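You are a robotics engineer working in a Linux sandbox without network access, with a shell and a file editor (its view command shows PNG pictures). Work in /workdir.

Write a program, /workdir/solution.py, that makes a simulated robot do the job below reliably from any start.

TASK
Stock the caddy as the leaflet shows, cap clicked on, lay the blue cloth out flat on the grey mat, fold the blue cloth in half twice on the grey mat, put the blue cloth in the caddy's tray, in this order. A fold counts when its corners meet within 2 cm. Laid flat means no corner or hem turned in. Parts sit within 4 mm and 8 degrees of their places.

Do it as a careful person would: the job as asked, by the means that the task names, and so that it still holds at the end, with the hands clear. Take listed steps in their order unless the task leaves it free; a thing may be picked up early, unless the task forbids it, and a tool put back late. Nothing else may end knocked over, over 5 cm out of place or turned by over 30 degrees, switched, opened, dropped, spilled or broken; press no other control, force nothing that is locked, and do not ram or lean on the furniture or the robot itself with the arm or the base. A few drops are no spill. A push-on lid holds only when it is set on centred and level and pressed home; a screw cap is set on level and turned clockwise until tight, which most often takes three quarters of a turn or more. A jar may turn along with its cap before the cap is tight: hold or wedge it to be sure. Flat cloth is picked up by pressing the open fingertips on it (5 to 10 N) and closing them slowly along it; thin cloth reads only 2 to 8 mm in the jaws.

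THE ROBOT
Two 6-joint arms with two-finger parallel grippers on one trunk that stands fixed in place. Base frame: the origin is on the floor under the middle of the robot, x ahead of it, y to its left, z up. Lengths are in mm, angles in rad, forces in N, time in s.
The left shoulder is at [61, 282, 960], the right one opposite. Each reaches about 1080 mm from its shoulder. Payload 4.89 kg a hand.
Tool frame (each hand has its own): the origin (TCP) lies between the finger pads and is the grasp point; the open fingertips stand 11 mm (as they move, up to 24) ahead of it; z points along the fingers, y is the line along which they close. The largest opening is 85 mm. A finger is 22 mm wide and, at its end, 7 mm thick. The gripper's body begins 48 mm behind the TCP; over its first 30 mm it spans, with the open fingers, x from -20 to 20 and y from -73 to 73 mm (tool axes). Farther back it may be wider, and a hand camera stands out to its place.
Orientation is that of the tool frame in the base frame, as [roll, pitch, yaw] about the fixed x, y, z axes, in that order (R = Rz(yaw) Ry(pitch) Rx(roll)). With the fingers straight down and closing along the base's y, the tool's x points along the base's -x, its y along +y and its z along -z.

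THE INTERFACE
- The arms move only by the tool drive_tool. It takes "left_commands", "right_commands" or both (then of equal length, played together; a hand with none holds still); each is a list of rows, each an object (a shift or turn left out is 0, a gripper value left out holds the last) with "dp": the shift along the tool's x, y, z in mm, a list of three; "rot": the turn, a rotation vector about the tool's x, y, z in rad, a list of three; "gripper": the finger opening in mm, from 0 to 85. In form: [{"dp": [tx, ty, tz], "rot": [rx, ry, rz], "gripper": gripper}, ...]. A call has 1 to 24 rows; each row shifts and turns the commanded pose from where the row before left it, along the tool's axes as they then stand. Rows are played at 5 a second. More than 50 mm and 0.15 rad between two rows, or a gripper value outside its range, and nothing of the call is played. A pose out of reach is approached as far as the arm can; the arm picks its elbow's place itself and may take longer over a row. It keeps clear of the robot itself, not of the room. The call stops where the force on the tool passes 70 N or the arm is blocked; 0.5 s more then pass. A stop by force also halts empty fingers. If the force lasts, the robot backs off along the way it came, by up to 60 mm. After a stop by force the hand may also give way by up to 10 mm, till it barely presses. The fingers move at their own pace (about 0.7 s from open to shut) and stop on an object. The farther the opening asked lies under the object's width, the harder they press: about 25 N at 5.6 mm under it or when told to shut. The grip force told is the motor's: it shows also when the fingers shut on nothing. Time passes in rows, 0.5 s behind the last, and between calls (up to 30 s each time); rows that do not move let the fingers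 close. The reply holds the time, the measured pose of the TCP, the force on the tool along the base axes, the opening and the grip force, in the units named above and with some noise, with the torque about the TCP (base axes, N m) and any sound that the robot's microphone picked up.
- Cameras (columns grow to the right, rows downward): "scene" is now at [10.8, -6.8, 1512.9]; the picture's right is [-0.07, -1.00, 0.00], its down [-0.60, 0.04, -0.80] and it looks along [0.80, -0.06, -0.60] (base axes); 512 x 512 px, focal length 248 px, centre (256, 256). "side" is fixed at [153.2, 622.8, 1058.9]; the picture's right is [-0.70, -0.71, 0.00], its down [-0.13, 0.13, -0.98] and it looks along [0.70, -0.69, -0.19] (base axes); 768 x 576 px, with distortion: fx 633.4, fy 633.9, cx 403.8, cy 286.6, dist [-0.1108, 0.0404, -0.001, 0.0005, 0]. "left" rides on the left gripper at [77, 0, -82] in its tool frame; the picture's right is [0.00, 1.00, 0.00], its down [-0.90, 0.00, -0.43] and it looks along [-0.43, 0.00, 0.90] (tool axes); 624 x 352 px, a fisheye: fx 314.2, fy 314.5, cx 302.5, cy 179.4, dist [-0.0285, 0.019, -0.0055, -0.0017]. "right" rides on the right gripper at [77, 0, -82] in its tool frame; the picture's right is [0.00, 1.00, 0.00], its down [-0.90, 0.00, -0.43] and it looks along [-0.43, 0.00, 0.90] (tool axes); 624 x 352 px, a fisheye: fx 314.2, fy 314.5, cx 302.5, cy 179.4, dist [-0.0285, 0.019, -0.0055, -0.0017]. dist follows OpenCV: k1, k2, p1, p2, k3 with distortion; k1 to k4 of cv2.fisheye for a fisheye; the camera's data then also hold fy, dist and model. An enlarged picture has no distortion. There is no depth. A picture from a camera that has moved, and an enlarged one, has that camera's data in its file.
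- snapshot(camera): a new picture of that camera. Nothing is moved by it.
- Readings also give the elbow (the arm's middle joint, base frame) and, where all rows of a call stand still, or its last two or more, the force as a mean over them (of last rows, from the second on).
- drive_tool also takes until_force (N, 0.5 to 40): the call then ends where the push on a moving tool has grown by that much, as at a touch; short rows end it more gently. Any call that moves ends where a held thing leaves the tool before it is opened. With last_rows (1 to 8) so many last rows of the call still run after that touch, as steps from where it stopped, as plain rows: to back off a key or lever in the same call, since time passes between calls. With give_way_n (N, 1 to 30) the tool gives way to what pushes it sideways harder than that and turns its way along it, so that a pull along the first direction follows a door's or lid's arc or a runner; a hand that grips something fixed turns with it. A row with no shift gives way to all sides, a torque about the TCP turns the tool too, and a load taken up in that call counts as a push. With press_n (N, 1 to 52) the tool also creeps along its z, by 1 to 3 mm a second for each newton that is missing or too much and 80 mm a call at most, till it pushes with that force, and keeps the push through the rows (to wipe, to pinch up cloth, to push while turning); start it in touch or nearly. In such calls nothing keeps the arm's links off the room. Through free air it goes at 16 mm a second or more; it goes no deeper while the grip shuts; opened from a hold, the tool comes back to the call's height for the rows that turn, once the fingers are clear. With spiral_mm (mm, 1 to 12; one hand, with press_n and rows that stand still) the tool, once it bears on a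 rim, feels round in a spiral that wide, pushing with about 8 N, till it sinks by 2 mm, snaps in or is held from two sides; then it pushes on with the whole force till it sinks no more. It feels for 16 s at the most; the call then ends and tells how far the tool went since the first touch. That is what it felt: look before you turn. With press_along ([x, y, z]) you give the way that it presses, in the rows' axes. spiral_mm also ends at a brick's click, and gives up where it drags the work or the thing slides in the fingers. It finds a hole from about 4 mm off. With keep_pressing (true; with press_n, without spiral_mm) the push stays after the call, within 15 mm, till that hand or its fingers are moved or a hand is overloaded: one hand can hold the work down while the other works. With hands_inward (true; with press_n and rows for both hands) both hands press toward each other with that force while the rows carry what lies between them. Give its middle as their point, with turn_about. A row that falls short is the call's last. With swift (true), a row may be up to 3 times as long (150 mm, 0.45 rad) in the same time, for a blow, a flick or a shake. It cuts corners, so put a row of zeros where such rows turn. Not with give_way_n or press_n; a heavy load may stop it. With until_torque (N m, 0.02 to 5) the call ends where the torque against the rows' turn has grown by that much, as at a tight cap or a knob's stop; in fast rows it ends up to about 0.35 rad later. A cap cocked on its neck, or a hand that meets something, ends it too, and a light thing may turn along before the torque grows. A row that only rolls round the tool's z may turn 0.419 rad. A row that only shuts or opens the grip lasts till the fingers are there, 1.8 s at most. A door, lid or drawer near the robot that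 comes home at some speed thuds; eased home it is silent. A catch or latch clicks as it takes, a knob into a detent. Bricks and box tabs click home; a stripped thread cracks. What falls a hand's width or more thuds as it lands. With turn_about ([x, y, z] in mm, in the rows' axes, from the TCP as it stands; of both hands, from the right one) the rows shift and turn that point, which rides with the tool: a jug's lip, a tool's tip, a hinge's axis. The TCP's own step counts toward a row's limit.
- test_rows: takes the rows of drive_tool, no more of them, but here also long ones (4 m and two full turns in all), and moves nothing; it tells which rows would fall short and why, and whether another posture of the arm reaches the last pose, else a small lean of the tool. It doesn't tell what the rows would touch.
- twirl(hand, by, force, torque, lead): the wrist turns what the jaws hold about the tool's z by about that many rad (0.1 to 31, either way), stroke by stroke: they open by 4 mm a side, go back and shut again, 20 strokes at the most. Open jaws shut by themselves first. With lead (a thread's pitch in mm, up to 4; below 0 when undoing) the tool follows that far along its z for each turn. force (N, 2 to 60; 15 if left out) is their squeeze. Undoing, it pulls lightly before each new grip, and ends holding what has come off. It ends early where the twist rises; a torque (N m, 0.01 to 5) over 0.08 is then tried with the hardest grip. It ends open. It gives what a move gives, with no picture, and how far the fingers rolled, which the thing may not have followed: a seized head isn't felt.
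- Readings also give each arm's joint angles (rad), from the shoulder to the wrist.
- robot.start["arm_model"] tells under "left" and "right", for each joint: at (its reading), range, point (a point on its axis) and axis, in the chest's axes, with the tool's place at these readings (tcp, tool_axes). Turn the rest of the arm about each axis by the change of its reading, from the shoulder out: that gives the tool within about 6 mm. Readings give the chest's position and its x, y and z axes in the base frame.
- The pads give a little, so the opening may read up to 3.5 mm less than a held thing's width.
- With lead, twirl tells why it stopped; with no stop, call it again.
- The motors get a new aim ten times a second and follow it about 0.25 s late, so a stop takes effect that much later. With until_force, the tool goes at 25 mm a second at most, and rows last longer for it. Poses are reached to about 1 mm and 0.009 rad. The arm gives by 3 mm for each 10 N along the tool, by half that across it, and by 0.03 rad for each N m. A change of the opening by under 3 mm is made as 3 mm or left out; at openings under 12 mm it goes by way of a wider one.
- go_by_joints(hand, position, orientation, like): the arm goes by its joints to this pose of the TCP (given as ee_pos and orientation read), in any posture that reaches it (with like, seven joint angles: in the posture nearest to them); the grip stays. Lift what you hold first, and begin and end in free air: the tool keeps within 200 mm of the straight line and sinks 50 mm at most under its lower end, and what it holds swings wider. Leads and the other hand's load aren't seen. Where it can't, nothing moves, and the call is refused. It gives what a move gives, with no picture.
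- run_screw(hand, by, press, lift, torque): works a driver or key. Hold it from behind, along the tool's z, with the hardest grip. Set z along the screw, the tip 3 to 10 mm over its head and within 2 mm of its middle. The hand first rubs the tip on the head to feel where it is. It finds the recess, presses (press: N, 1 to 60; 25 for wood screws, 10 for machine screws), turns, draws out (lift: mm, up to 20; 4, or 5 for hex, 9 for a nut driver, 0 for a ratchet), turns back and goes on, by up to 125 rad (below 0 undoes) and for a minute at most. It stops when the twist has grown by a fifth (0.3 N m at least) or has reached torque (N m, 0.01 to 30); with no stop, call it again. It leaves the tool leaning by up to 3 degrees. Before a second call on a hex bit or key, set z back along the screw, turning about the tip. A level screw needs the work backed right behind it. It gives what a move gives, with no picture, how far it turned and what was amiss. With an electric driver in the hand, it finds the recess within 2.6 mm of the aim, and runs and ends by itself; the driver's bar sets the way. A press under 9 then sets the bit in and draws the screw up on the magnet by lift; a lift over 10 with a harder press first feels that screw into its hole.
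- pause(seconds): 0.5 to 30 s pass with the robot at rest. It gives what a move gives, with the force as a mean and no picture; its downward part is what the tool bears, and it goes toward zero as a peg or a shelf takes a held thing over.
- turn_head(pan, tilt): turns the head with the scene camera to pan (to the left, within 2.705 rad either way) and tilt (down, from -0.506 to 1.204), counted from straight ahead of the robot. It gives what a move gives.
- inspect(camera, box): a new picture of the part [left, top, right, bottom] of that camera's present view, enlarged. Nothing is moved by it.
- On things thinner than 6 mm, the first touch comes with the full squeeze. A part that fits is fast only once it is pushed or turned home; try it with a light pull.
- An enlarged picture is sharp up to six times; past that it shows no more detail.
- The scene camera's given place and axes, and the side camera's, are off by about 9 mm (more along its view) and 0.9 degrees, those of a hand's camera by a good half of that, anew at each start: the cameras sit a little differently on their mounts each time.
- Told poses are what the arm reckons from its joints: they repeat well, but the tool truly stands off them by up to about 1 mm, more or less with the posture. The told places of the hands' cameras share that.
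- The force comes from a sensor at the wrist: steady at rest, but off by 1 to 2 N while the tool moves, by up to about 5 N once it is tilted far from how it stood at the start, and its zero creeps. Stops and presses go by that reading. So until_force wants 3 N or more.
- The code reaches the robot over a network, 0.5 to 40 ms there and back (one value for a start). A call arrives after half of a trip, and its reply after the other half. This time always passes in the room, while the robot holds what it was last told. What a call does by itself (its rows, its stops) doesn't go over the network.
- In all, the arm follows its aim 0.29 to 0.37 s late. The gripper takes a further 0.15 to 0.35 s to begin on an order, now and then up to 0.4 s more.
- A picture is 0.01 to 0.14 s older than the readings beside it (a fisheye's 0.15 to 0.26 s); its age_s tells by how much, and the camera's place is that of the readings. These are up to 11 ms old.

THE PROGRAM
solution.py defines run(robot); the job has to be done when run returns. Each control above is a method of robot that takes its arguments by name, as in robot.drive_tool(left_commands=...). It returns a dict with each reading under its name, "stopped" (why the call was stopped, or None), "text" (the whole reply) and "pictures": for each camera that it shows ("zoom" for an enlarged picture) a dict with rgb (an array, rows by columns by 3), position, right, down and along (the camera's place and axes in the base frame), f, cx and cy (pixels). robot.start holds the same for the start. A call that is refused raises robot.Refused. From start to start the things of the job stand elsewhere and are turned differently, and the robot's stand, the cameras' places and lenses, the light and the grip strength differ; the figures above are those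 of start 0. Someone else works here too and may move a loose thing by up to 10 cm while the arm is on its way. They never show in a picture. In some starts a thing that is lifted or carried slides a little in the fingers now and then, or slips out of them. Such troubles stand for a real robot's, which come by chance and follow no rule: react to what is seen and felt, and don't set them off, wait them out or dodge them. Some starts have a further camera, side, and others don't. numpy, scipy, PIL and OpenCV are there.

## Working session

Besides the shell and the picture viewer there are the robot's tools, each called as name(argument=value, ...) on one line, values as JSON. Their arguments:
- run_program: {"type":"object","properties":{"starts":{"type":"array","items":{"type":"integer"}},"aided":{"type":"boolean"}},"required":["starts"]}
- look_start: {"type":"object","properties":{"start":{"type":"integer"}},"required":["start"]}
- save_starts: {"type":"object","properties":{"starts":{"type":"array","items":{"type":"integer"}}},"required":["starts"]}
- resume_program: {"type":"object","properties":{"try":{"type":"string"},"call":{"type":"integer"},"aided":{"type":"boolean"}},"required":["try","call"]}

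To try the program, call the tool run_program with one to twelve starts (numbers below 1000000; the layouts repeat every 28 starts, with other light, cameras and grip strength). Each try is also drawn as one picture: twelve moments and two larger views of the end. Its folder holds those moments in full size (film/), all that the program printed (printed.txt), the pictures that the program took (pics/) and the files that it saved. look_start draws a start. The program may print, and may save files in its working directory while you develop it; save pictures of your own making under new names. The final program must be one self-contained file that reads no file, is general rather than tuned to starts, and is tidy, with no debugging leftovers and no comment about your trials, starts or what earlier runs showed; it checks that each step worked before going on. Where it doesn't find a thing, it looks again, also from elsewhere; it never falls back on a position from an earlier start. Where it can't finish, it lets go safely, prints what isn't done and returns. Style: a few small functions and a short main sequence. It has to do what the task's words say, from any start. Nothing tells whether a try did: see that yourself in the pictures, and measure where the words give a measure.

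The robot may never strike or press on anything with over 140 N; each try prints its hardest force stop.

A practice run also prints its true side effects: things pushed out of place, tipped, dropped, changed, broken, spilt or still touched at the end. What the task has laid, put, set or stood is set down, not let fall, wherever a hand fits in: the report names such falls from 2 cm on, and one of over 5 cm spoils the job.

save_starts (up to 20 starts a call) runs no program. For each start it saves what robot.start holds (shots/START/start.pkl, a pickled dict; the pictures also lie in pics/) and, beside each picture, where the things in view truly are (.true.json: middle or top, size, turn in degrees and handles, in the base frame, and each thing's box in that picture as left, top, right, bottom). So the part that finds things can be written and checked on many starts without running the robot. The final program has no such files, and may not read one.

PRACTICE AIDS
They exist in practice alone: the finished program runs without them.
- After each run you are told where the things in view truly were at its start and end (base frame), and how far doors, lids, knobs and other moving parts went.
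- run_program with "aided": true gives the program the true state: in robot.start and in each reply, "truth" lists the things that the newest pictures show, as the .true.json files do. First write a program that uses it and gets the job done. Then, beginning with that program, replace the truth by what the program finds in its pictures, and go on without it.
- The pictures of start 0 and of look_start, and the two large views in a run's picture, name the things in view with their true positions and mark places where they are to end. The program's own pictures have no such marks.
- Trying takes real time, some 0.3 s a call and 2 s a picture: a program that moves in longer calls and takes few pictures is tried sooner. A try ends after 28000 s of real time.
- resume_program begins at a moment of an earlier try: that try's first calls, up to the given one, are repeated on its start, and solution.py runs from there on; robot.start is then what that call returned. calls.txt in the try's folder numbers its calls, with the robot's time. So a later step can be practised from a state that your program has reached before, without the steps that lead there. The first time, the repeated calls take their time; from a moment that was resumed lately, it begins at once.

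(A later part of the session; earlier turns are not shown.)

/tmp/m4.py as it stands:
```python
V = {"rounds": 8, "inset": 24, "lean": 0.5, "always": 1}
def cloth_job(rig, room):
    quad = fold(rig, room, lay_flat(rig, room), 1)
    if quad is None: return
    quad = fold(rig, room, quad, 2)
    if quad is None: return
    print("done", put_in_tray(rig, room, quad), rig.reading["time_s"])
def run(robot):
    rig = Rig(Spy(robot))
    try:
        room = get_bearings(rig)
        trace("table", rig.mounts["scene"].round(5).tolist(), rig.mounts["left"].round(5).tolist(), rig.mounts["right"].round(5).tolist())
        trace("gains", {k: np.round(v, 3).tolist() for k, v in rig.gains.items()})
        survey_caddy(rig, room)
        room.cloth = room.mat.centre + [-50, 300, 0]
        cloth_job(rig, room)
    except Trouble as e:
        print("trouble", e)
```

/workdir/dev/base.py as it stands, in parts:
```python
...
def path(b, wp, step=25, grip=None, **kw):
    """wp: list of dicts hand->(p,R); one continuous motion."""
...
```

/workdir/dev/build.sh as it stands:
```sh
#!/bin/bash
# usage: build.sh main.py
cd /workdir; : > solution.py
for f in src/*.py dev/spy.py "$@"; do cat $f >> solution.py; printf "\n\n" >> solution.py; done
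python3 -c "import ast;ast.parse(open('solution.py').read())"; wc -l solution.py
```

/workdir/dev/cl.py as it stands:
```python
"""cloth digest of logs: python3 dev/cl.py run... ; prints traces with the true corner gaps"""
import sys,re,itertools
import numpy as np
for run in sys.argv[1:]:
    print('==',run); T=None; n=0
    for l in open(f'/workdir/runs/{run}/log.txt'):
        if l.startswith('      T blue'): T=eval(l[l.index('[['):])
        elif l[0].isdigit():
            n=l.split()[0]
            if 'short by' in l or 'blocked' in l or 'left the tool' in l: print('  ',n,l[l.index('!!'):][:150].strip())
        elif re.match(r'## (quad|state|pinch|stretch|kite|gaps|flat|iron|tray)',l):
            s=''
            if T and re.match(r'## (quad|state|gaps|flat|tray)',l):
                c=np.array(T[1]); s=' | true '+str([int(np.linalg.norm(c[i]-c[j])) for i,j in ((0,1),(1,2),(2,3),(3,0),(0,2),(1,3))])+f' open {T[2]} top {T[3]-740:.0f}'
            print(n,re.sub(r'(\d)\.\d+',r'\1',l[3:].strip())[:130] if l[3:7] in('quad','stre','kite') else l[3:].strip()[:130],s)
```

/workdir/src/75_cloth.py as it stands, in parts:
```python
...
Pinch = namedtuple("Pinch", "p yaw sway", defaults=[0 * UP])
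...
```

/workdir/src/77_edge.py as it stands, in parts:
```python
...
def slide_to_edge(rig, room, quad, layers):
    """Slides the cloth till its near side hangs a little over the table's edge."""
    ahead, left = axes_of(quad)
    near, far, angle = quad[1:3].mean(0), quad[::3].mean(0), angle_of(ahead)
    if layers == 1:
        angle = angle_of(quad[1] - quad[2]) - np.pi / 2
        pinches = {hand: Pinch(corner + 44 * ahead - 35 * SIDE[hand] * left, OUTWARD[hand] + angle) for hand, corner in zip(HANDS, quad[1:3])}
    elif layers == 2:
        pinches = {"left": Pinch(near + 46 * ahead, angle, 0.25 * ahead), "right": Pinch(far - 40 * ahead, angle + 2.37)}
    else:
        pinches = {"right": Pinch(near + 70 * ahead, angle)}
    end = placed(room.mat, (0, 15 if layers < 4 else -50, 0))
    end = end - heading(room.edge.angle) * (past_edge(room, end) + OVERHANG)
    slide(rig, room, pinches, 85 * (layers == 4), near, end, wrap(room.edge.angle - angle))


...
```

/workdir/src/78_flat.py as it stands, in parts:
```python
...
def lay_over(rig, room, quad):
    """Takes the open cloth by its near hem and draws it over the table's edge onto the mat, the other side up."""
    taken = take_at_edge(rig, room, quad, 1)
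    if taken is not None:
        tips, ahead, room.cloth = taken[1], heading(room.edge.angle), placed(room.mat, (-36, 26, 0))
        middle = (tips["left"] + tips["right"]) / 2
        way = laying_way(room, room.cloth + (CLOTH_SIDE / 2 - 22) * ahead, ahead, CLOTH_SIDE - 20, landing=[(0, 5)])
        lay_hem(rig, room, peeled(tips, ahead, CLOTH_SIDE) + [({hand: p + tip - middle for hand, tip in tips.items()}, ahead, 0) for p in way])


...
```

View /tmp/a.png

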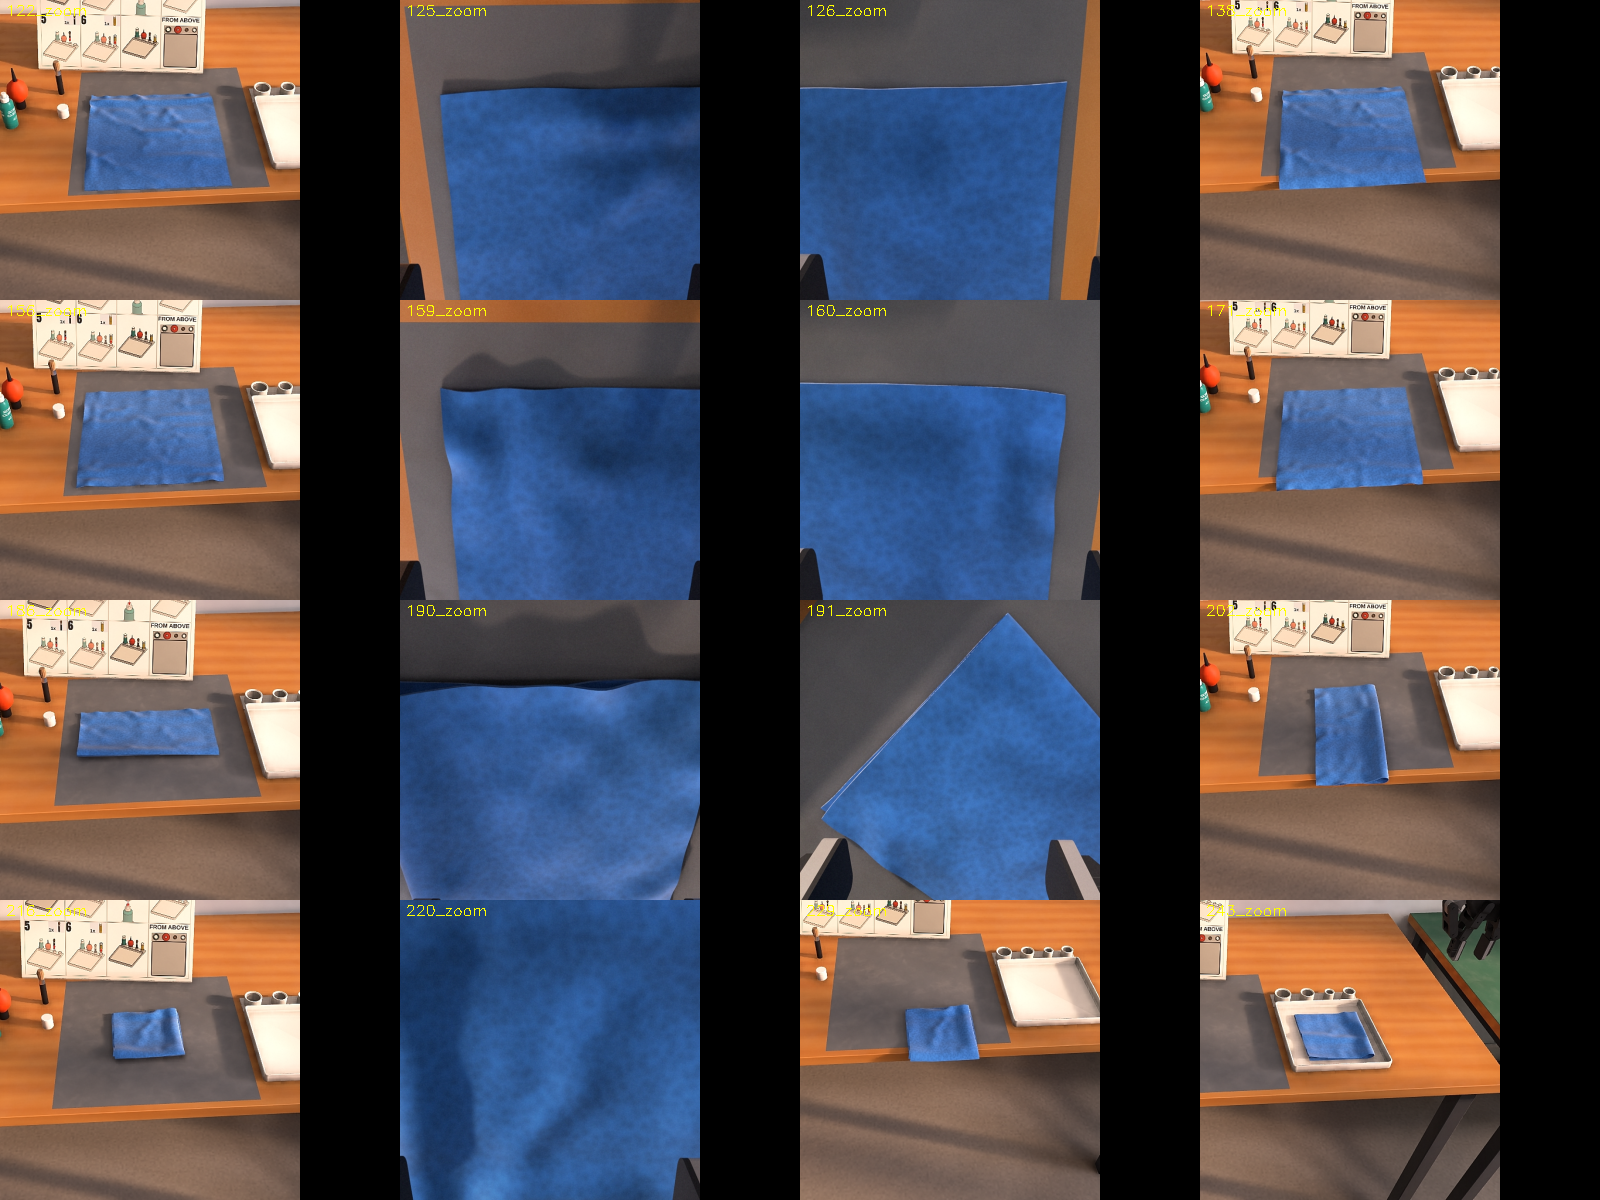

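```bash
cd /workdir; python3 - <<'EOF'
import sys; sys.path.insert(0,'dev')
s=open('src/78_flat.py').read()
s=s.replace("for hand, tip in tips.items()}, ahead, 0) for p in way])","for hand, tip in tips.items()}, ahead, 0.12) for p in way])")
open('src/78_flat.py','w').write(s)
s=open('src/77_edge.py').read()
s=s.replace('''        pinches = {"right": Pinch(near + 70 * ahead, angle)}
''','''        near, pinches = near - 4 * ahead, {"right": Pinch(near + 70 * ahead, angle)}
''')
open('src/77_edge.py','w').write(s)
EOF
bash dev/build.sh /tmp/m4.py
```

```text
1724 solution.py
```

run_program(starts=[1,5,8,10,12,13,14,15,17,18,19,21], aided=true)

```text
start 1: the program ran to its end; ended at 540 s after 262 calls; force stops 0; side effects: none; picture: runs/071_start1/film.png
truly, at the start (base frame, mm): screen cleaner middle [1001.0, 185.0, 786.0], turned -68.0 degrees; dust blower middle [864.0, 264.0, 796.0], turned -91.0 degrees; lens brush middle [948.0, 209.0, 787.0], turned -77.0 degrees; swab tube middle [855.0, 364.0, 781.0], turned -53.0 degrees; sprayer cap middle [856.0, 199.0, 753.0], turned -101.0 degrees; blue cloth middle [756.0, 256.0, 757.0], its own corners [[801.0, 354.0, 741.0], [755.0, 279.0, 741.0], [644.0, 172.0, 741.0], [820.0, 243.0, 741.0]], 21% lying open; grey mat top [825.0, -50.0, 740.0], turned -90.0 degrees; caddy's tray top [775.0, -372.0, 744.0], turned -90.0 degrees; screen care caddy middle [800.0, -372.0, 753.0], turned -90.0 degrees
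truly, at the end (base frame, mm): screen cleaner middle [1001.0, 185.0, 786.0], turned -68.0 degrees; dust blower middle [864.0, 264.0, 796.0], turned -91.0 degrees; lens brush middle [948.0, 209.0, 787.0], turned -77.0 degrees; swab tube middle [855.0, 364.0, 781.0], turned -53.0 degrees; sprayer cap middle [856.0, 199.0, 753.0], turned -101.0 degrees; blue cloth middle [790.0, -21.0, 742.0], its own corners [[645.0, 128.0, 749.0], [940.0, 121.0, 741.0], [937.0, -170.0, 741.0], [643.0, -163.0, 741.0]], 99% lying open; grey mat top [825.0, -50.0, 740.0], turned -90.0 degrees; caddy's tray top [775.0, -372.0, 744.0], turned -90.0 degrees; leaflet middle [1112.0, -77.0, 873.0], turned -79.0 degrees; screen care caddy middle [800.0, -372.0, 753.0], turned -90.0 degrees
trouble the cloth doesn't lie flat

start 5: the program ran to its end; ended at 428 s after 199 calls; force stops 0; side effects: none; picture: runs/071_start5/film.png
truly, at the start (base frame, mm): screen cleaner middle [871.0, 349.0, 786.0], turned -117.0 degrees; dust blower middle [857.0, 277.0, 796.0], turned -107.0 degrees; lens brush middle [900.0, 216.0, 787.0], turned -90.0 degrees; swab tube middle [1006.0, 361.0, 781.0], turned -85.0 degrees; sprayer cap middle [865.0, 166.0, 753.0], turned -99.0 degrees; blue cloth middle [756.0, 256.0, 757.0], its own corners [[801.0, 354.0, 741.0], [755.0, 279.0, 741.0], [644.0, 172.0, 741.0], [820.0, 243.0, 741.0]], 21% lying open; grey mat top [825.0, -50.0, 740.0], turned -90.0 degrees; caddy's tray top [775.0, -372.0, 744.0], turned -90.0 degrees; screen care caddy middle [800.0, -372.0, 753.0], turned -90.0 degrees
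truly, at the end (base frame, mm): screen cleaner middle [871.0, 349.0, 786.0], turned -117.0 degrees; dust blower middle [857.0, 277.0, 796.0], turned -107.0 degrees; lens brush middle [900.0, 216.0, 787.0], turned -90.0 degrees; swab tube middle [1006.0, 361.0, 781.0], turned -85.0 degrees; sprayer cap middle [865.0, 166.0, 753.0], turned -99.0 degrees; blue cloth middle [775.0, -376.0, 748.0], its own corners [[847.0, -309.0, 750.0], [848.0, -307.0, 748.0], [850.0, -306.0, 747.0], [846.0, -311.0, 745.0]], 26% lying open; grey mat top [825.0, -50.0, 740.0], turned -90.0 degrees; caddy's tray top [775.0, -372.0, 744.0], turned -90.0 degrees; screen care caddy middle [800.0, -372.0, 753.0], turned -90.0 degrees
done True 428.2

start 8: the program ran to its end; ended at 445 s after 203 calls; force stops 0; side effects: none; picture: runs/071_start8/film.png
truly, at the start (base frame, mm): screen cleaner middle [841.0, 284.0, 786.0], turned -52.0 degrees; dust blower middle [947.0, 229.0, 796.0], turned -85.0 degrees; lens brush middle [868.0, 213.0, 787.0], turned -62.0 degrees; swab tube middle [917.0, 282.0, 781.0], turned -92.0 degrees; sprayer cap middle [823.0, 184.0, 753.0], turned -79.0 degrees; blue cloth middle [756.0, 256.0, 757.0], its own corners [[801.0, 354.0, 741.0], [755.0, 279.0, 741.0], [644.0, 172.0, 741.0], [820.0, 243.0, 741.0]], 21% lying open; grey mat top [825.0, -50.0, 740.0], turned -90.0 degrees; caddy's tray top [775.0, -372.0, 744.0], turned -90.0 degrees; screen care caddy middle [800.0, -372.0, 753.0], turned -90.0 degrees
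truly, at the end (base frame, mm): screen cleaner middle [841.0, 284.0, 786.0], turned -52.0 degrees; dust blower middle [947.0, 229.0, 796.0], turned -85.0 degrees; lens brush middle [868.0, 213.0, 787.0], turned -62.0 degrees; swab tube middle [917.0, 282.0, 781.0], turned -92.0 degrees; sprayer cap middle [823.0, 184.0, 753.0], turned -79.0 degrees; blue cloth middle [771.0, -371.0, 748.0], its own corners [[842.0, -297.0, 749.0], [840.0, -295.0, 747.0], [840.0, -296.0, 746.0], [838.0, -305.0, 745.0]], 26% lying open; grey mat top [825.0, -50.0, 740.0], turned -90.0 degrees; caddy's tray top [775.0, -372.0, 744.0], turned -90.0 degrees; screen care caddy middle [800.0, -372.0, 753.0], turned -90.0 degrees
done True 445.3

start 10: the program ran to its end; ended at 419 s after 200 calls; force stops 0; side effects: none; picture: runs/071_start10/film.png
truly, at the start (base frame, mm): screen cleaner middle [850.0, 239.0, 786.0], turned -103.0 degrees; dust blower middle [923.0, 257.0, 796.0], turned -53.0 degrees; lens brush middle [946.0, 166.0, 787.0], turned -95.0 degrees; swab tube middle [1038.0, 342.0, 781.0], turned -116.0 degrees; sprayer cap middle [884.0, 161.0, 753.0], turned -74.0 degrees; blue cloth middle [756.0, 256.0, 757.0], its own corners [[801.0, 354.0, 741.0], [755.0, 279.0, 741.0], [644.0, 172.0, 741.0], [820.0, 243.0, 741.0]], 21% lying open; grey mat top [825.0, -50.0, 740.0], turned -90.0 degrees; caddy's tray top [775.0, -372.0, 744.0], turned -90.0 degrees; screen care caddy middle [800.0, -372.0, 753.0], turned -90.0 degrees
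truly, at the end (base frame, mm): screen cleaner middle [850.0, 239.0, 786.0], turned -103.0 degrees; dust blower middle [923.0, 257.0, 796.0], turned -53.0 degrees; lens brush middle [946.0, 166.0, 787.0], turned -95.0 degrees; swab tube middle [1038.0, 342.0, 781.0], turned -116.0 degrees; sprayer cap middle [885.0, 163.0, 753.0], turned -72.0 degrees; blue cloth middle [776.0, -378.0, 748.0], its own corners [[849.0, -296.0, 746.0], [842.0, -305.0, 745.0], [849.0, -319.0, 753.0], [847.0, -316.0, 748.0]], 27% lying open; grey mat top [825.0, -50.0, 740.0], turned -90.0 degrees; caddy's tray top [775.0, -372.0, 744.0], turned -90.0 degrees; screen care caddy middle [800.0, -372.0, 753.0], turned -90.0 degrees
done True 419.1

start 12: the program ran to its end; ended at 434 s after 200 calls; force stops 0; side effects: none; picture: runs/071_start12/film.png
truly, at the start (base frame, mm): screen cleaner middle [1013.0, 310.0, 786.0], turned -97.0 degrees; dust blower middle [940.0, 214.0, 796.0], turned -97.0 degrees; lens brush middle [869.0, 226.0, 787.0], turned -82.0 degrees; swab tube middle [901.0, 284.0, 781.0], turned -70.0 degrees; sprayer cap middle [840.0, 173.0, 753.0], turned -73.0 degrees; blue cloth middle [756.0, 256.0, 757.0], its own corners [[801.0, 354.0, 741.0], [755.0, 279.0, 741.0], [644.0, 172.0, 741.0], [820.0, 243.0, 741.0]], 21% lying open; grey mat top [825.0, -50.0, 740.0], turned -90.0 degrees; caddy's tray top [775.0, -372.0, 744.0], turned -90.0 degrees
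truly, at the end (base frame, mm): screen cleaner middle [1013.0, 310.0, 786.0], turned -97.0 degrees; dust blower middle [940.0, 214.0, 796.0], turned -97.0 degrees; lens brush middle [869.0, 226.0, 787.0], turned -82.0 degrees; swab tube middle [901.0, 284.0, 781.0], turned -70.0 degrees; sprayer cap middle [840.0, 173.0, 753.0], turned -73.0 degrees; blue cloth middle [773.0, -379.0, 748.0], its own corners [[844.0, -308.0, 749.0], [839.0, -307.0, 748.0], [843.0, -303.0, 746.0], [838.0, -310.0, 745.0]], 26% lying open; grey mat top [825.0, -50.0, 740.0], turned -90.0 degrees; caddy's tray top [775.0, -372.0, 744.0], turned -90.0 degrees; screen care caddy middle [800.0, -372.0, 753.0], turned -90.0 degrees
done True 433.8

start 13: the program ran to its end; ended at 554 s after 258 calls; force stops 0; side effects: none; picture: runs/071_start13/film.png
truly, at the start (base frame, mm): screen cleaner middle [916.0, 299.0, 786.0], turned -79.0 degrees; dust blower middle [863.0, 237.0, 796.0], turned -76.0 degrees; lens brush middle [950.0, 206.0, 787.0], turned -115.0 degrees; swab tube middle [980.0, 343.0, 781.0], turned -63.0 degrees; sprayer cap middle [819.0, 174.0, 753.0], turned -65.0 degrees; blue cloth middle [756.0, 256.0, 757.0], its own corners [[801.0, 354.0, 741.0], [755.0, 279.0, 741.0], [644.0, 172.0, 741.0], [820.0, 243.0, 741.0]], 21% lying open; grey mat top [825.0, -50.0, 740.0], turned -90.0 degrees; caddy's tray top [775.0, -372.0, 744.0], turned -90.0 degrees; screen care caddy middle [800.0, -372.0, 753.0], turned -90.0 degrees
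truly, at the end (base frame, mm): screen cleaner middle [916.0, 299.0, 786.0], turned -79.0 degrees; dust blower middle [863.0, 237.0, 796.0], turned -75.0 degrees; lens brush middle [950.0, 206.0, 787.0], turned -115.0 degrees; swab tube middle [980.0, 343.0, 781.0], turned -63.0 degrees; sprayer cap middle [819.0, 174.0, 753.0], turned -65.0 degrees; blue cloth middle [772.0, -376.0, 748.0], its own corners [[841.0, -304.0, 750.0], [841.0, -303.0, 748.0], [845.0, -302.0, 746.0], [837.0, -309.0, 745.0]], 26% lying open; grey mat top [825.0, -50.0, 740.0], turned -90.0 degrees; caddy's tray top [775.0, -372.0, 744.0], turned -90.0 degrees; screen care caddy middle [800.0, -372.0, 753.0], turned -90.0 degrees
done True 553.7

start 14: the program ran to its end; ended at 364 s after 193 calls; force stops 0; side effects: none; picture: runs/071_start14/film.png
truly, at the start (base frame, mm): screen cleaner middle [869.0, 309.0, 786.0], turned -97.0 degrees; dust blower middle [936.0, 276.0, 796.0], turned -93.0 degrees; lens brush middle [999.0, 180.0, 787.0], turned -64.0 degrees; swab tube middle [906.0, 386.0, 781.0], turned -90.0 degrees; sprayer cap middle [836.0, 210.0, 753.0], turned -71.0 degrees; blue cloth middle [756.0, 256.0, 757.0], its own corners [[801.0, 354.0, 741.0], [755.0, 279.0, 741.0], [644.0, 172.0, 741.0], [820.0, 243.0, 741.0]], 21% lying open; grey mat top [825.0, -50.0, 740.0], turned -90.0 degrees; caddy's tray top [775.0, -372.0, 744.0], turned -90.0 degrees; screen care caddy middle [800.0, -372.0, 753.0], turned -90.0 degrees
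truly, at the end (base frame, mm): screen cleaner middle [869.0, 309.0, 786.0], turned -97.0 degrees; dust blower middle [936.0, 276.0, 796.0], turned -93.0 degrees; lens brush middle [999.0, 180.0, 787.0], turned -64.0 degrees; swab tube middle [906.0, 386.0, 781.0], turned -90.0 degrees; sprayer cap middle [836.0, 210.0, 753.0], turned -71.0 degrees; blue cloth middle [784.0, -28.0, 742.0], its own corners [[639.0, -181.0, 741.0], [927.0, -162.0, 741.0], [926.0, 118.0, 741.0], [649.0, 105.0, 748.0]], 96% lying open; grey mat top [825.0, -50.0, 740.0], turned -90.0 degrees; caddy's tray top [775.0, -372.0, 744.0], turned -90.0 degrees; leaflet middle [1143.0, -8.0, 873.0], turned -93.0 degrees; screen care caddy middle [800.0, -372.0, 753.0], turned -90.0 degrees
trouble the cloth doesn't lie flat

start 15: the program ran to its end; ended at 818 s after 461 calls; force stops 0; side effects: none; picture: runs/071_start15/film.png
truly, at the start (base frame, mm): screen cleaner middle [866.0, 301.0, 786.0], turned -108.0 degrees; dust blower middle [1015.0, 248.0, 796.0], turned -104.0 degrees; lens brush middle [935.0, 163.0, 787.0], turned -90.0 degrees; swab tube middle [852.0, 244.0, 781.0], turned -81.0 degrees; sprayer cap middle [862.0, 166.0, 753.0], turned -72.0 degrees; blue cloth middle [756.0, 256.0, 757.0], its own corners [[801.0, 354.0, 741.0], [755.0, 279.0, 741.0], [644.0, 172.0, 741.0], [820.0, 243.0, 741.0]], 21% lying open; grey mat top [825.0, -50.0, 740.0], turned -90.0 degrees; caddy's tray top [775.0, -372.0, 744.0], turned -90.0 degrees; screen care caddy middle [800.0, -372.0, 753.0], turned -90.0 degrees
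truly, at the end (base frame, mm): screen cleaner middle [866.0, 301.0, 786.0], turned -108.0 degrees; dust blower middle [1015.0, 248.0, 796.0], turned -104.0 degrees; lens brush middle [935.0, 163.0, 787.0], turned -90.0 degrees; swab tube middle [852.0, 244.0, 781.0], turned -81.0 degrees; sprayer cap middle [862.0, 166.0, 753.0], turned -72.0 degrees; blue cloth middle [733.0, -30.0, 741.0], its own corners [[890.0, -171.0, 741.0], [598.0, -182.0, 735.0], [584.0, 109.0, 724.0], [871.0, 124.0, 741.0]], 98% lying open; grey mat top [825.0, -50.0, 740.0], turned -90.0 degrees; caddy's tray top [775.0, -372.0, 744.0], turned -90.0 degrees; screen care caddy middle [800.0, -372.0, 753.0], turned -90.0 degrees
trouble the cloth doesn't lie flat

start 17: the program ran to its end; ended at 558 s after 270 calls; force stops 0; side effects: none; picture: runs/071_start17/film.png
truly, at the start (base frame, mm): screen cleaner middle [840.0, 335.0, 786.0], turned -57.0 degrees; dust blower middle [1006.0, 187.0, 796.0], turned -88.0 degrees; lens brush middle [917.0, 214.0, 787.0], turned -105.0 degrees; swab tube middle [864.0, 236.0, 781.0], turned -101.0 degrees; sprayer cap middle [919.0, 164.0, 753.0], turned -65.0 degrees; blue cloth middle [756.0, 256.0, 757.0], its own corners [[801.0, 354.0, 741.0], [755.0, 279.0, 741.0], [644.0, 172.0, 741.0], [820.0, 243.0, 741.0]], 21% lying open; grey mat top [825.0, -50.0, 740.0], turned -90.0 degrees; caddy's tray top [775.0, -372.0, 744.0], turned -90.0 degrees; screen care caddy middle [800.0, -372.0, 753.0], turned -90.0 degrees
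truly, at the end (base frame, mm): screen cleaner middle [840.0, 335.0, 786.0], turned -57.0 degrees; dust blower middle [1006.0, 187.0, 796.0], turned -88.0 degrees; lens brush middle [917.0, 214.0, 787.0], turned -105.0 degrees; swab tube middle [864.0, 236.0, 781.0], turned -101.0 degrees; sprayer cap middle [919.0, 164.0, 753.0], turned -65.0 degrees; blue cloth middle [773.0, -376.0, 748.0], its own corners [[846.0, -307.0, 749.0], [841.0, -304.0, 749.0], [845.0, -301.0, 746.0], [840.0, -307.0, 745.0]], 26% lying open; grey mat top [825.0, -50.0, 740.0], turned -90.0 degrees; caddy's tray top [775.0, -372.0, 744.0], turned -90.0 degrees; screen care caddy middle [800.0, -372.0, 753.0], turned -90.0 degrees
done True 557.7

start 18: the program ran to its end; ended at 422 s after 199 calls; force stops 0; side effects: none; picture: runs/071_start18/film.png
truly, at the start (base frame, mm): screen cleaner middle [859.0, 222.0, 786.0], turned -96.0 degrees; dust blower middle [921.0, 229.0, 796.0], turned -101.0 degrees; lens brush middle [947.0, 171.0, 787.0], turned -90.0 degrees; swab tube middle [908.0, 359.0, 781.0], turned -111.0 degrees; sprayer cap middle [907.0, 167.0, 753.0], turned -87.0 degrees; blue cloth middle [756.0, 256.0, 757.0], its own corners [[801.0, 354.0, 741.0], [755.0, 279.0, 741.0], [644.0, 172.0, 741.0], [820.0, 243.0, 741.0]], 21% lying open; grey mat top [825.0, -50.0, 740.0], turned -90.0 degrees; caddy's tray top [775.0, -372.0, 744.0], turned -90.0 degrees; screen care caddy middle [800.0, -372.0, 753.0], turned -90.0 degrees
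truly, at the end (base frame, mm): screen cleaner middle [859.0, 222.0, 786.0], turned -96.0 degrees; dust blower middle [921.0, 229.0, 796.0], turned -101.0 degrees; lens brush middle [947.0, 171.0, 787.0], turned -90.0 degrees; swab tube middle [908.0, 359.0, 781.0], turned -111.0 degrees; sprayer cap middle [907.0, 167.0, 753.0], turned -87.0 degrees; blue cloth middle [773.0, -374.0, 748.0], its own corners [[844.0, -300.0, 748.0], [839.0, -299.0, 747.0], [845.0, -301.0, 745.0], [844.0, -310.0, 745.0]], 25% lying open; grey mat top [825.0, -50.0, 740.0], turned -90.0 degrees; caddy's tray top [775.0, -372.0, 744.0], turned -90.0 degrees; screen care caddy middle [800.0, -372.0, 753.0], turned -90.0 degrees
done True 422.4

start 19: the program ran to its end; ended at 432 s after 201 calls; force stops 0; side effects: none; picture: runs/071_start19/film.png
truly, at the start (base frame, mm): screen cleaner middle [900.0, 293.0, 786.0], turned -76.0 degrees; dust blower middle [890.0, 230.0, 796.0], turned -88.0 degrees; lens brush middle [943.0, 202.0, 787.0], turned -98.0 degrees; swab tube middle [1033.0, 336.0, 781.0], turned -85.0 degrees; sprayer cap middle [810.0, 174.0, 753.0], turned -78.0 degrees; blue cloth middle [756.0, 256.0, 757.0], its own corners [[801.0, 354.0, 741.0], [755.0, 279.0, 741.0], [644.0, 172.0, 741.0], [820.0, 243.0, 741.0]], 21% lying open; grey mat top [825.0, -50.0, 740.0], turned -90.0 degrees; caddy's tray top [775.0, -372.0, 744.0], turned -90.0 degrees; screen care caddy middle [800.0, -372.0, 753.0], turned -90.0 degrees
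truly, at the end (base frame, mm): screen cleaner middle [900.0, 293.0, 786.0], turned -76.0 degrees; dust blower middle [890.0, 230.0, 796.0], turned -88.0 degrees; lens brush middle [943.0, 202.0, 787.0], turned -98.0 degrees; swab tube middle [1033.0, 336.0, 781.0], turned -85.0 degrees; sprayer cap middle [815.0, 174.0, 753.0], turned -78.0 degrees; blue cloth middle [767.0, -372.0, 748.0], its own corners [[834.0, -298.0, 750.0], [838.0, -298.0, 748.0], [842.0, -298.0, 746.0], [837.0, -309.0, 745.0]], 27% lying open; grey mat top [825.0, -50.0, 740.0], turned -90.0 degrees; caddy's tray top [775.0, -372.0, 744.0], turned -90.0 degrees; screen care caddy middle [800.0, -372.0, 753.0], turned -90.0 degrees
done True 431.7

start 21: the program ran to its end; ended at 364 s after 166 calls; force stops 0; side effects: none; picture: runs/071_start21/film.png
truly, at the start (base frame, mm): screen cleaner middle [865.0, 265.0, 786.0], turned -121.0 degrees; dust blower middle [964.0, 250.0, 796.0], turned -74.0 degrees; lens brush middle [921.0, 162.0, 787.0], turned -79.0 degrees; swab tube middle [950.0, 346.0, 781.0], turned -96.0 degrees; sprayer cap middle [880.0, 183.0, 753.0], turned -98.0 degrees; blue cloth middle [756.0, 256.0, 757.0], its own corners [[801.0, 354.0, 741.0], [755.0, 279.0, 741.0], [644.0, 172.0, 741.0], [820.0, 243.0, 741.0]], 21% lying open; grey mat top [825.0, -50.0, 740.0], turned -90.0 degrees; caddy's tray top [775.0, -372.0, 744.0], turned -90.0 degrees; screen care caddy middle [800.0, -372.0, 753.0], turned -90.0 degrees
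truly, at the end (base frame, mm): screen cleaner middle [865.0, 265.0, 786.0], turned -121.0 degrees; dust blower middle [964.0, 250.0, 796.0], turned -74.0 degrees; lens brush middle [921.0, 162.0, 787.0], turned -79.0 degrees; swab tube middle [950.0, 346.0, 781.0], turned -96.0 degrees; sprayer cap middle [881.0, 186.0, 753.0], turned -98.0 degrees; blue cloth middle [790.0, -20.0, 742.0], its own corners [[927.0, 128.0, 741.0], [939.0, -165.0, 742.0], [644.0, -172.0, 743.0], [648.0, 120.0, 751.0]], 98% lying open; grey mat top [825.0, -50.0, 740.0], turned -90.0 degrees; caddy's tray top [775.0, -372.0, 744.0], turned -90.0 degrees; leaflet middle [1160.0, -99.0, 873.0], turned -84.0 degrees; screen care caddy middle [800.0, -372.0, 753.0], turned -90.0 degrees
trouble the cloth doesn't lie flat
```

```bash
cd /workdir; python3 dev/cl.py 071_start1 071_start14 071_start15 071_start21 | cut -c1-190 | sed 's/\.[0-9][0-9]\([] ]\)/\1/g'
```

```text
== 071_start1
45 state 0.228 [123 104 249 150] [31  9 16 24] 
55 pinch {'left': (1.5, 23.0), 'right': (2.1, 24.6)} 
58 stretch 176 267 
68 state 0.924 [300.3  293.8  279 282] [52  5  7.3   4]  | true [287, 273, 212, 237, 408, 286] open 0 top 14
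68 pinch overhang [266 -31  32 308] 
82 pinch overhang [261 -35 -26 272] 
91 pinch overhang [261 -35 -26 272] 
100 pinch overhang [261 -35.3  -26 271] 
109 pinch overhang [261 -35.2  -26 271] 
119 state 0.968 [297 292.5  298 294] [52  3  9  5]  | true [285, 287, 228, 226, 406, 302] open 0.9 top 13
129 pinch {'right': (1.2, 23.3), 'left': (2.4, 24.0)} 
   131 !! stopped in row 12 (right hand): the held thing left the tool; the commanded pose is now the measured one |  {'stopped in row 12 (right hand)': 'the
131 pinch give up ['left'] 
143 state 0.278 [334 105 218 107.7 ] [35 21 32 23]  | true [112, 132, 124, 121, 243, 30] open 0 top 52
153 pinch {'left': (2.1, 24.9), 'right': (2.4, 23.6)} 
156 stretch 120 267 
166 state 0.655 [289 205 260 229] [25 24 18 20]  | true [235, 164, 148, 238, 373, 120] open 0 top 24
176 pinch {'right': (2.4, 24.0), 'left': (2.1, 24.9)} 
179 stretch 266 267 
189 state 0.725 [137 293 298 327] [28 15  3 24]  | true [293, 287, 269, 144, 390, 166] open 0 top 17
199 pinch {'left': (2.4, 23.8), 'right': (2.1, 24.7)} 
202 stretch 109 267 
212 state 0.776 [276 190 303 307] [ 4  6 14 30.  ]  | true [146, 253, 274, 272, 393, 229] open 0 top 23
222 pinch {'right': (2.7, 23.6), 'left': (2.1, 25.1)} 
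226 stretch 247 267 
236 state 0.975 [297 297 286 289] [ 5  2  7 17]  | true [290, 292, 288, 264, 413, 388] open 0 top 15
236 pinch overhang [319  22  40 326] 
250 pinch overhang [274.9  -24.9  -22 277] 
255 pinch {'left': (2.1, 24.6), 'right': (2.1, 24.7)} 
== 071_start14
46 state 0.229 [124 105 249.9  150] [31  8 17 22] 
56 pinch {'left': (1.6, 25.5), 'right': (2.0, 23.8)} 
59 stretch 181 267 
69 state 0.934 [298 293 278 283.8 ] [44  5  8.2   3]  | true [287, 273, 233, 253, 409, 322] open 0 top 14
69 pinch overhang [271 -24  32 307] 
83 pinch overhang [260 -36 -24 269] 
92 pinch overhang [260.1  -36.8  -24.3  269] 
101 pinch overhang [260 -36 -24 270.  ] 
110 pinch overhang [260 -36 -24 269] 
120 state 0.976 [297 292 294.   294] [42  3  9  3]  | true [287, 287, 246, 243, 407, 338] open 0 top 11
130 pinch {'right': (0.0, 20.9), 'left': (2.0, 26.2)} 
136 pinch {'right': (5.6, 4.3)} 
140 stretch 258 267 
150 state 0.964 [285 297 287 289] [ 2 12  2  7]  | true [288, 280, 277, 286, 414, 385] open 0 top 13
   151 !!  |  {'left hand out of reach, approached as far as the arm can': 'row 15 (row 15: the arm would meet the other arm; short by 3.0 mm and 0.0 rad)'}
151 pinch give up [] 
156 state 0.965 [285 297 288 289] [ 2 13  2.9   7]  | true [288, 280, 277, 286, 414, 385] open 0 top 13
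   161 !!  |  {'left hand out of reach, approached as far as the arm can': 'row 1 (row 1: the arm would meet the other arm; short by 15.0 mm and 0.0 rad)', '
161 pinch give up [] 
166 state 0.965 [285 297 287 288] [ 2 13  3  7]  | true [288, 280, 277, 286, 414, 385] open 0 top 13
   171 !!  |  {'left hand out of reach, approached as far as the arm can': 'row 1 (row 1: the arm would meet the other arm; short by 13.0 mm and 0.0 rad)'}
171 pinch give up [] 
176 state 0.966 [285 297 288 288] [ 2 13  3.    7]  | true [288, 280, 277, 286, 414, 385] open 0 top 13
   181 !!  |  {'left hand out of reach, approached as far as the arm can': 'row 1 (row 1: the arm would meet the other arm; short by 11.0 mm and 0.0 rad)'}
181 pinch give up [] 
186 state 0.965 [285.5  297 287 289.1 ] [ 2 13  2  7]  | true [288, 280, 277, 286, 414, 385] open 0 top 13
   191 !!  |  {'left hand out of reach, approached as far as the arm can': 'row 1 (row 1: the arm would meet the other arm; short by 10.0 mm and 0.0 rad)'}
191 pinch give up [] 
== 071_start15
44 state 0.229 [123 105 251 151.2 ] [30  9 15.3  24] 
54 pinch {'left': (1.6, 27.4), 'right': (1.6, 27.8)} 
57 stretch 180 267 
67 state 0.946 [297 289 288 287] [44  5  8  6]  | true [283, 275, 220, 245, 409, 302] open 0 top 14
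67 pinch overhang [269 -26  26 313.6 ] 
81 pinch overhang [258 -35 -27 277] 
95 pinch overhang [258.5  -36 -23 277] 
109 pinch overhang [258 -36.3  -23 277.6 ] 
118 pinch overhang [258.7  -36 -23.5  277] 
128 state 0.982 [295.   293 301 294] [41  4  9  5]  | true [286, 283, 232, 236, 404, 319] open 0 top 13
138 pinch {'right': (2.4, 27.0), 'left': (2.0, 27.9)} 
142 stretch 265 267 
152 state 0.924 [264 296 283.6  292] [7 5 2 9]  | true [282, 289, 248, 295, 392, 396] open 0 top 17
152 pinch overhang [295  31  35 318] 
165 pinch overhang [269 -23 -23 274] 
170 pinch {'left': (2.0, 27.9), 'right': (2.0, 27.9)} 
180 state 0.990 [281 296 300 296] [4 2.1  7 3]  | true [293, 294, 287, 295, 418, 408] open 0 top 13
180 pinch overhang [334  52  31 331] 
194 pinch overhang [264 -37.   -21 279] 
208 pinch overhang [264 -37 -17 280] 
222 pinch overhang [264 -38 -17 280.8 ] 
236 pinch overhang [264 -38 -17 281] 
251 state 1.021 [303 295 298 297.  ] [4 3 6 4]  | true [292, 292, 289, 295, 416, 410] open 0 top 7
251 pinch overhang [264 -38.9  -17 280] 
265 pinch overhang [263 -39 -17 280] 
278 pinch overhang [263 -39 -17 280] 
292 pinch overhang [263 -39 -17 280.5 ] 
306 pinch overhang [263 -39.1  -18 280] 
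320 state 1.020 [303 294 298 297] [4 3 6.8  4]  | true [292, 291, 287, 295, 416, 408] open 0 top 7
320 pinch overhang [263 -38 -17 280] 
334 pinch overhang [263 -38 -18 280] 
348 pinch overhang [263 -38 -18 280] 
362 pinch overhang [263 -39 -18 280] 
376 pinch overhang [263 -39 -17 280] 
391 state 1.021 [303 295 299 297] [4 3 7.1  3]  | true [292, 291, 287, 295, 415, 410] open 0 top 7
391 pinch overhang [263 -39 -18 280] 
405 pinch overhang [263.7  -39 -18 280] 
419 pinch overhang [263.7  -39 -18 280] 
433 pinch overhang [263 -39 -18 280] 
447 pinch overhang [263 -39 -17 280] 
== 071_start21
45 state 0.227 [123 105 249 149] [31.8   9 16 24.6 ] 
55 pinch {'left': (1.7, 35.1), 'right': (1.9, 35.2)} 
58 stretch 177 267 
68 state 0.946 [289 290 289 278] [10  2 11.9   6]  | true [285, 280, 277, 290, 410, 391] open 0 top 14
78 pinch {'right': (2.4, 4.2), 'left': (1.9, 34.7)} 
82 stretch 263 267 
92 state 0.971 [292 295 294 287] [ 3  8.    6.6  11]  | true [287, 292, 280, 269, 412, 384] open 0 top 16
92 pinch overhang [320  28  40 334] 
106 pinch overhang [271 -24 -24 277] 
111 pinch {'left': (1.9, 34.7), 'right': (1.9, 34.1)} 
121 state 1.007 [295 297 297 294] [ 5  4 11  3]  | true [295, 293, 291, 288, 418, 406] open 1.0 top 11
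131 pinch {'right': (1.9, 34.6), 'left': (2.4, 34.4)} 
135 stretch 259 267 
145 state 0.990 [287 295 298 296.1 ] [ 5 13  3  1]  | true [293, 295, 292, 279, 412, 407] open 0 top 12
   146 !!  |  {'left hand out of reach, approached as far as the arm can': 'row 16 (row 16: the arm would meet the other arm; short by 4.0 mm and 0.0 rad)'}
146 pinch give up [] 
151 state 0.990 [287 295 298 296] [ 5 12.9   3  2]  | true [293, 295, 292, 279, 412, 407] open 0 top 12
   152 !!  |  {'left hand out of reach, approached as far as the arm can': 'row 16 (row 16: the arm would meet the other arm; short by 4.0 mm and 0.0 rad)'}
152 pinch give up [] 
157 state 0.990 [287 295 298 296] [ 5 13  3  1]  | true [293, 295, 292, 279, 412, 407] open 0 top 12
   158 !!  |  {'left hand out of reach, approached as far as the arm can': 'row 16 (row 16: the arm would meet the other arm; short by 4.0 mm and 0.0 rad)'}
158 pinch give up [] 
163 state 0.990 [287 295 298 296] [ 5 13  3  2]  | true [293, 295, 292, 279, 412, 407] open 0 top 12
   164 !!  |  {'left hand out of reach, approached as far as the arm can': 'row 16 (row 16: the arm would meet the other arm; short by 4.0 mm and 0.0 rad)'}
164 pinch give up [] 
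```

```bash
cd /workdir; for s in 5 8 10 12 13 17 18 19; do python3 dev/cl.py 071_start$s | grep "==\|state\|gaps\|!!\|give" | cut -c1-170 | sed 's/\.[0-9][0-9]\([] ]\)/\1/g'; done; cat dev/st.py
```

```text
== 071_start5
45 state 0.227 [123 105.5  249 150.  ] [31  9 15 24] 
68 state 0.949 [289 290.8  298 278] [17  2 12  6]  | true [285, 282, 260, 263, 408, 360] open 0 top 27
92 state 0.979 [288 295 289 294] [3 5 1 3]  | true [290, 287, 287, 292, 415, 402] open 0 top 11
121 state 1.003 [297 296 293.6  295] [4 6 3 2]  | true [290, 291, 294, 295, 415, 412] open 0 top 9
147 gaps 1.007 [297 142 302 148] [2 3 2 3]  | true [5, 294, 5, 295, 295, 294] open 0 top 17
174 gaps 1.059 [151 150 157 149] [7 4 3.4  6]  | true [2, 12, 8, 12, 11, 12] open 0 top 20
199 gaps 1.038 [147 148.7  152 153] [2 1 5 4]  | true [3, 2, 6, 5, 5, 5] open 0 top 22
== 071_start8
45 state 0.230 [123 107 249 149] [31  9 15 24] 
74 state 0.907 [303 300 287 255] [47  6 10  8.6 ]  | true [289, 273, 193, 244, 405, 277] open 0 top 20
97 state 0.940 [269 296 294.   285] [6 7.7  2 4]  | true [296, 279, 269, 294, 403, 400] open 0.9 top 25
126 state 1.010 [300 296 296.5  294] [5 4 2 2]  | true [296, 294, 296, 294, 419, 415] open 1.0 top 6
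152 gaps 1.002 [297 143 300 148] [3 2 2 2]  | true [6, 295, 10, 296, 294, 297] open 0 top 16
179 gaps 1.051 [150 151 154 149] [3 4 2 3.1 ]  | true [2, 6, 10, 11, 6, 9] open 0 top 16
203 gaps 1.071 [153 148 153.4  155] [3.3  2 7 4]  | true [3, 1, 9, 9, 3, 10] open 0 top 18
== 071_start10
46 state 0.227 [122 105 250 150] [31.1   8 16.1  24] 
69 state 0.870 [275 290.6  295 247.1 ] [13  2 16 12]  | true [284, 279, 237, 289, 389, 380] open 0 top 30
93 state 0.982 [297 296.   291 287] [ 5  8  6 11]  | true [288, 292, 291, 275, 417, 393] open 0 top 15
122 state 1.001 [298 295 290 295] [5.6  4 4 4]  | true [294, 293, 285, 294, 414, 410] open 0 top 12
148 gaps 1.007 [299 150 299 141] [4.3  3 3 3.  ]  | true [12, 294, 6, 296, 294, 296] open 0.5 top 17
175 gaps 1.125 [161 151 160 154] [3 6 6 8]  | true [14, 20, 3, 21, 24, 18] open 0 top 18
200 gaps 1.076 [141 152 155 163] [2.9  4 8 4]  | true [11, 17, 6, 20, 24, 12] open 0 top 23
== 071_start12
45 state 0.228 [123 106 250 150] [31  9.   16 24] 
68 state 0.941 [297 290 286 285] [43  2  9.3   8]  | true [284, 278, 222, 250, 411, 308] open 0 top 13
92 state 0.988 [290.6  294 293 294] [2 4 1 3]  | true [294, 294, 287, 292, 419, 406] open 0 top 9
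121 state 1.011 [299 297 295 294] [3 3 2 3]  | true [295, 296, 293, 294, 420, 412] open 1.0 top 6
148 gaps 1.005 [297 142.7  300 149] [2 2 2 2]  | true [7, 295, 7, 295, 296, 294] open 0.5 top 16
175 gaps 1.063 [142 151 163 153] [3.4  5 5 5]  | true [2, 11, 9, 10, 10, 9] open 0 top 19
200 gaps 1.064 [152 148 152 153] [3.9  1 6.3  4]  | true [5, 6, 8, 7, 5, 4] open 0 top 21
== 071_start13
45 state 0.230 [123 106 251 150.5 ] [31  8 16 23] 
68 state 0.739 [314 244 276 197] [ 8 17 10  6]  | true [222, 278, 143, 279, 373, 281] open 0 top 22
92 state 0.985 [292 293 292 291] [5 4 1 4]  | true [293, 290, 285, 293, 415, 405] open 0 top 9
121 state 1.008 [298 297 296 293] [3 7 4 3]  | true [294, 294, 293, 293, 418, 411] open 1.0 top 6
150 state 1.016 [298 298 295 296] [4 3 1.2  8]  | true [296, 293, 297, 297, 422, 414] open 1.0 top 8
179 state 1.018 [301 298 297 293] [4 3 3 3]  | true [297, 296, 297, 293, 421, 415] open 1.0 top 6
206 gaps 1.010 [296 148 302 144] [4 3 3 1]  | true [10, 293, 11, 297, 297, 293] open 0 top 16
233 gaps 1.040 [143 150 157 153] [3 7 6.   7]  | true [6, 10, 9, 7, 11, 8] open 0 top 19
258 gaps 1.014 [141 148 149 154] [3 2.3  5 3]  | true [2, 4, 10, 8, 6, 7] open 0 top 22
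== 071_start17
46 state 0.230 [124.6  105 249 149] [30.9   8 15 25] 
69 state 0.923 [297 296 286.6  266] [38  7  7  5]  | true [284, 279, 201, 249, 413, 281] open 0.9 top 15
140 state 0.976 [292 292 302 293] [43  4  9  5]  | true [285, 289, 234, 226, 409, 307] open 0 top 12
164 state 0.949 [286 295 276 294] [4 4 2 5]  | true [269, 289, 287, 293, 415, 390] open 0 top 14
192 state 1.014 [301 297 296 295] [5 3 4 4.4 ]  | true [293, 295, 296, 293, 420, 411] open 1.0 top 8
219 gaps 1.001 [296 148 300 143] [1 3 2 4]  | true [6, 297, 8, 295, 297, 295] open 0.5 top 16
246 gaps 1.067 [151 148.7  159 149] [4 4 4 5]  | true [4, 14, 6, 13, 14, 11] open 0 top 20
270 gaps 1.022 [145 150 151 150] [5 2.   9 4]  | true [5, 5, 7, 7, 6, 5] open 0 top 23
== 071_start18
45 state 0.227 [123 106 249 149] [31  9 16 23] 
68 state 0.792 [297 223 280 266] [47  7  7 12]  | true [217, 284, 214, 238, 376, 294] open 0 top 22
92 state 0.956 [280 297 289 286] [8 5 1 6]  | true [290, 289, 280, 294, 414, 401] open 0 top 14
121 state 1.008 [296 299 294 294] [4 2 4 3]  | true [294, 296, 294, 292, 420, 410] open 1.0 top 7
148 gaps 1.007 [297 141 301.5  150] [2 2 2 3]  | true [6, 296, 6, 296, 300, 292] open 0 top 16
175 gaps 1.083 [154.   151 158 152] [2 4 2 3]  | true [5, 6, 7, 9, 6, 5] open 0 top 15
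199 gaps 1.067 [150 148 155 157] [2 2 8 2]  | true [5, 6, 9, 10, 3, 12] open 0 top 20
== 071_start19
46 state 0.229 [125 105 249.4  149] [31  8 16 24] 
69 state 0.820 [294 270 282.5  226] [20  6 10 14]  | true [254, 282, 253, 228, 395, 318] open 0 top 23
93 state 0.980 [284 295 299.4  290.8 ] [8 7 2 5.5 ]  | true [294, 292, 279, 293, 413, 406] open 0 top 15
122 state 1.015 [296.5  297 301 294] [3 2 3 3]  | true [294, 295, 294, 294, 419, 412] open 1.0 top 6
149 gaps 1.016 [298 146 301 149] [2 3 3 4]  | true [12, 294, 11, 296, 298, 292] open 0 top 15
176 gaps 1.068 [154 148 152 157] [2 9 7 9]  | true [10, 9, 12, 14, 17, 7] open 0 top 21
201 gaps 1.056 [148 149 153 156] [2 1 5 3]  | true [4, 4, 12, 12, 8, 11] open 0 top 20
"""python3 dev/st.py N run... : the first N head views of the cloth after the heap, per run"""
import cv2,glob,json,sys,re,numpy as np
N=int(sys.argv[1]); rows=[]; W,H=(400,270) if N>3 else (560,380)
for r in sys.argv[2:]:
    fs=[f for f in sorted(glob.glob(f'/workdir/runs/{r}/pics/*zoom.png')) if json.load(open(f[:-4]+'.json'))['position'][2]>1400][2:]
    ims=[]
    for f in fs[:N]:
        im=cv2.imread(f); h,w=im.shape[:2]; b=(im[...,0].astype(int)-im[...,2]>50); b=cv2.morphologyEx(b.astype(np.uint8),cv2.MORPH_OPEN,np.ones((9,9)))
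        n,lab,st,_=cv2.connectedComponentsWithStats(b); x,y,ww,hh,_=st[1+np.argmax(st[1:,4])]
        im=im[max(0,y-15):y+hh+15,max(0,x-15):x+ww+15]; s=min(W/im.shape[1],H/im.shape[0]); im=cv2.resize(im,None,fx=s,fy=s,interpolation=cv2.INTER_AREA)
        c=np.zeros((H,W,3),np.uint8); c[:im.shape[0],:im.shape[1]]=im[:H,:W]; cv2.putText(c,r[4:]+' '+f.split('/')[-1][:3],(5,15),0,0.5,(0,255,255),1); ims.append(c)
    rows+=ims+[np.zeros((H,W,3),np.uint8)]*(N-len(ims))
C=4 if N!=3 and N!=5 else N
while len(rows)%C: rows.append(rows[0]*0)
cv2.imwrite('/tmp/a.png',np.vstack([np.hstack(rows[i:i+C]) for i in range(0,len(rows),C)]))
```

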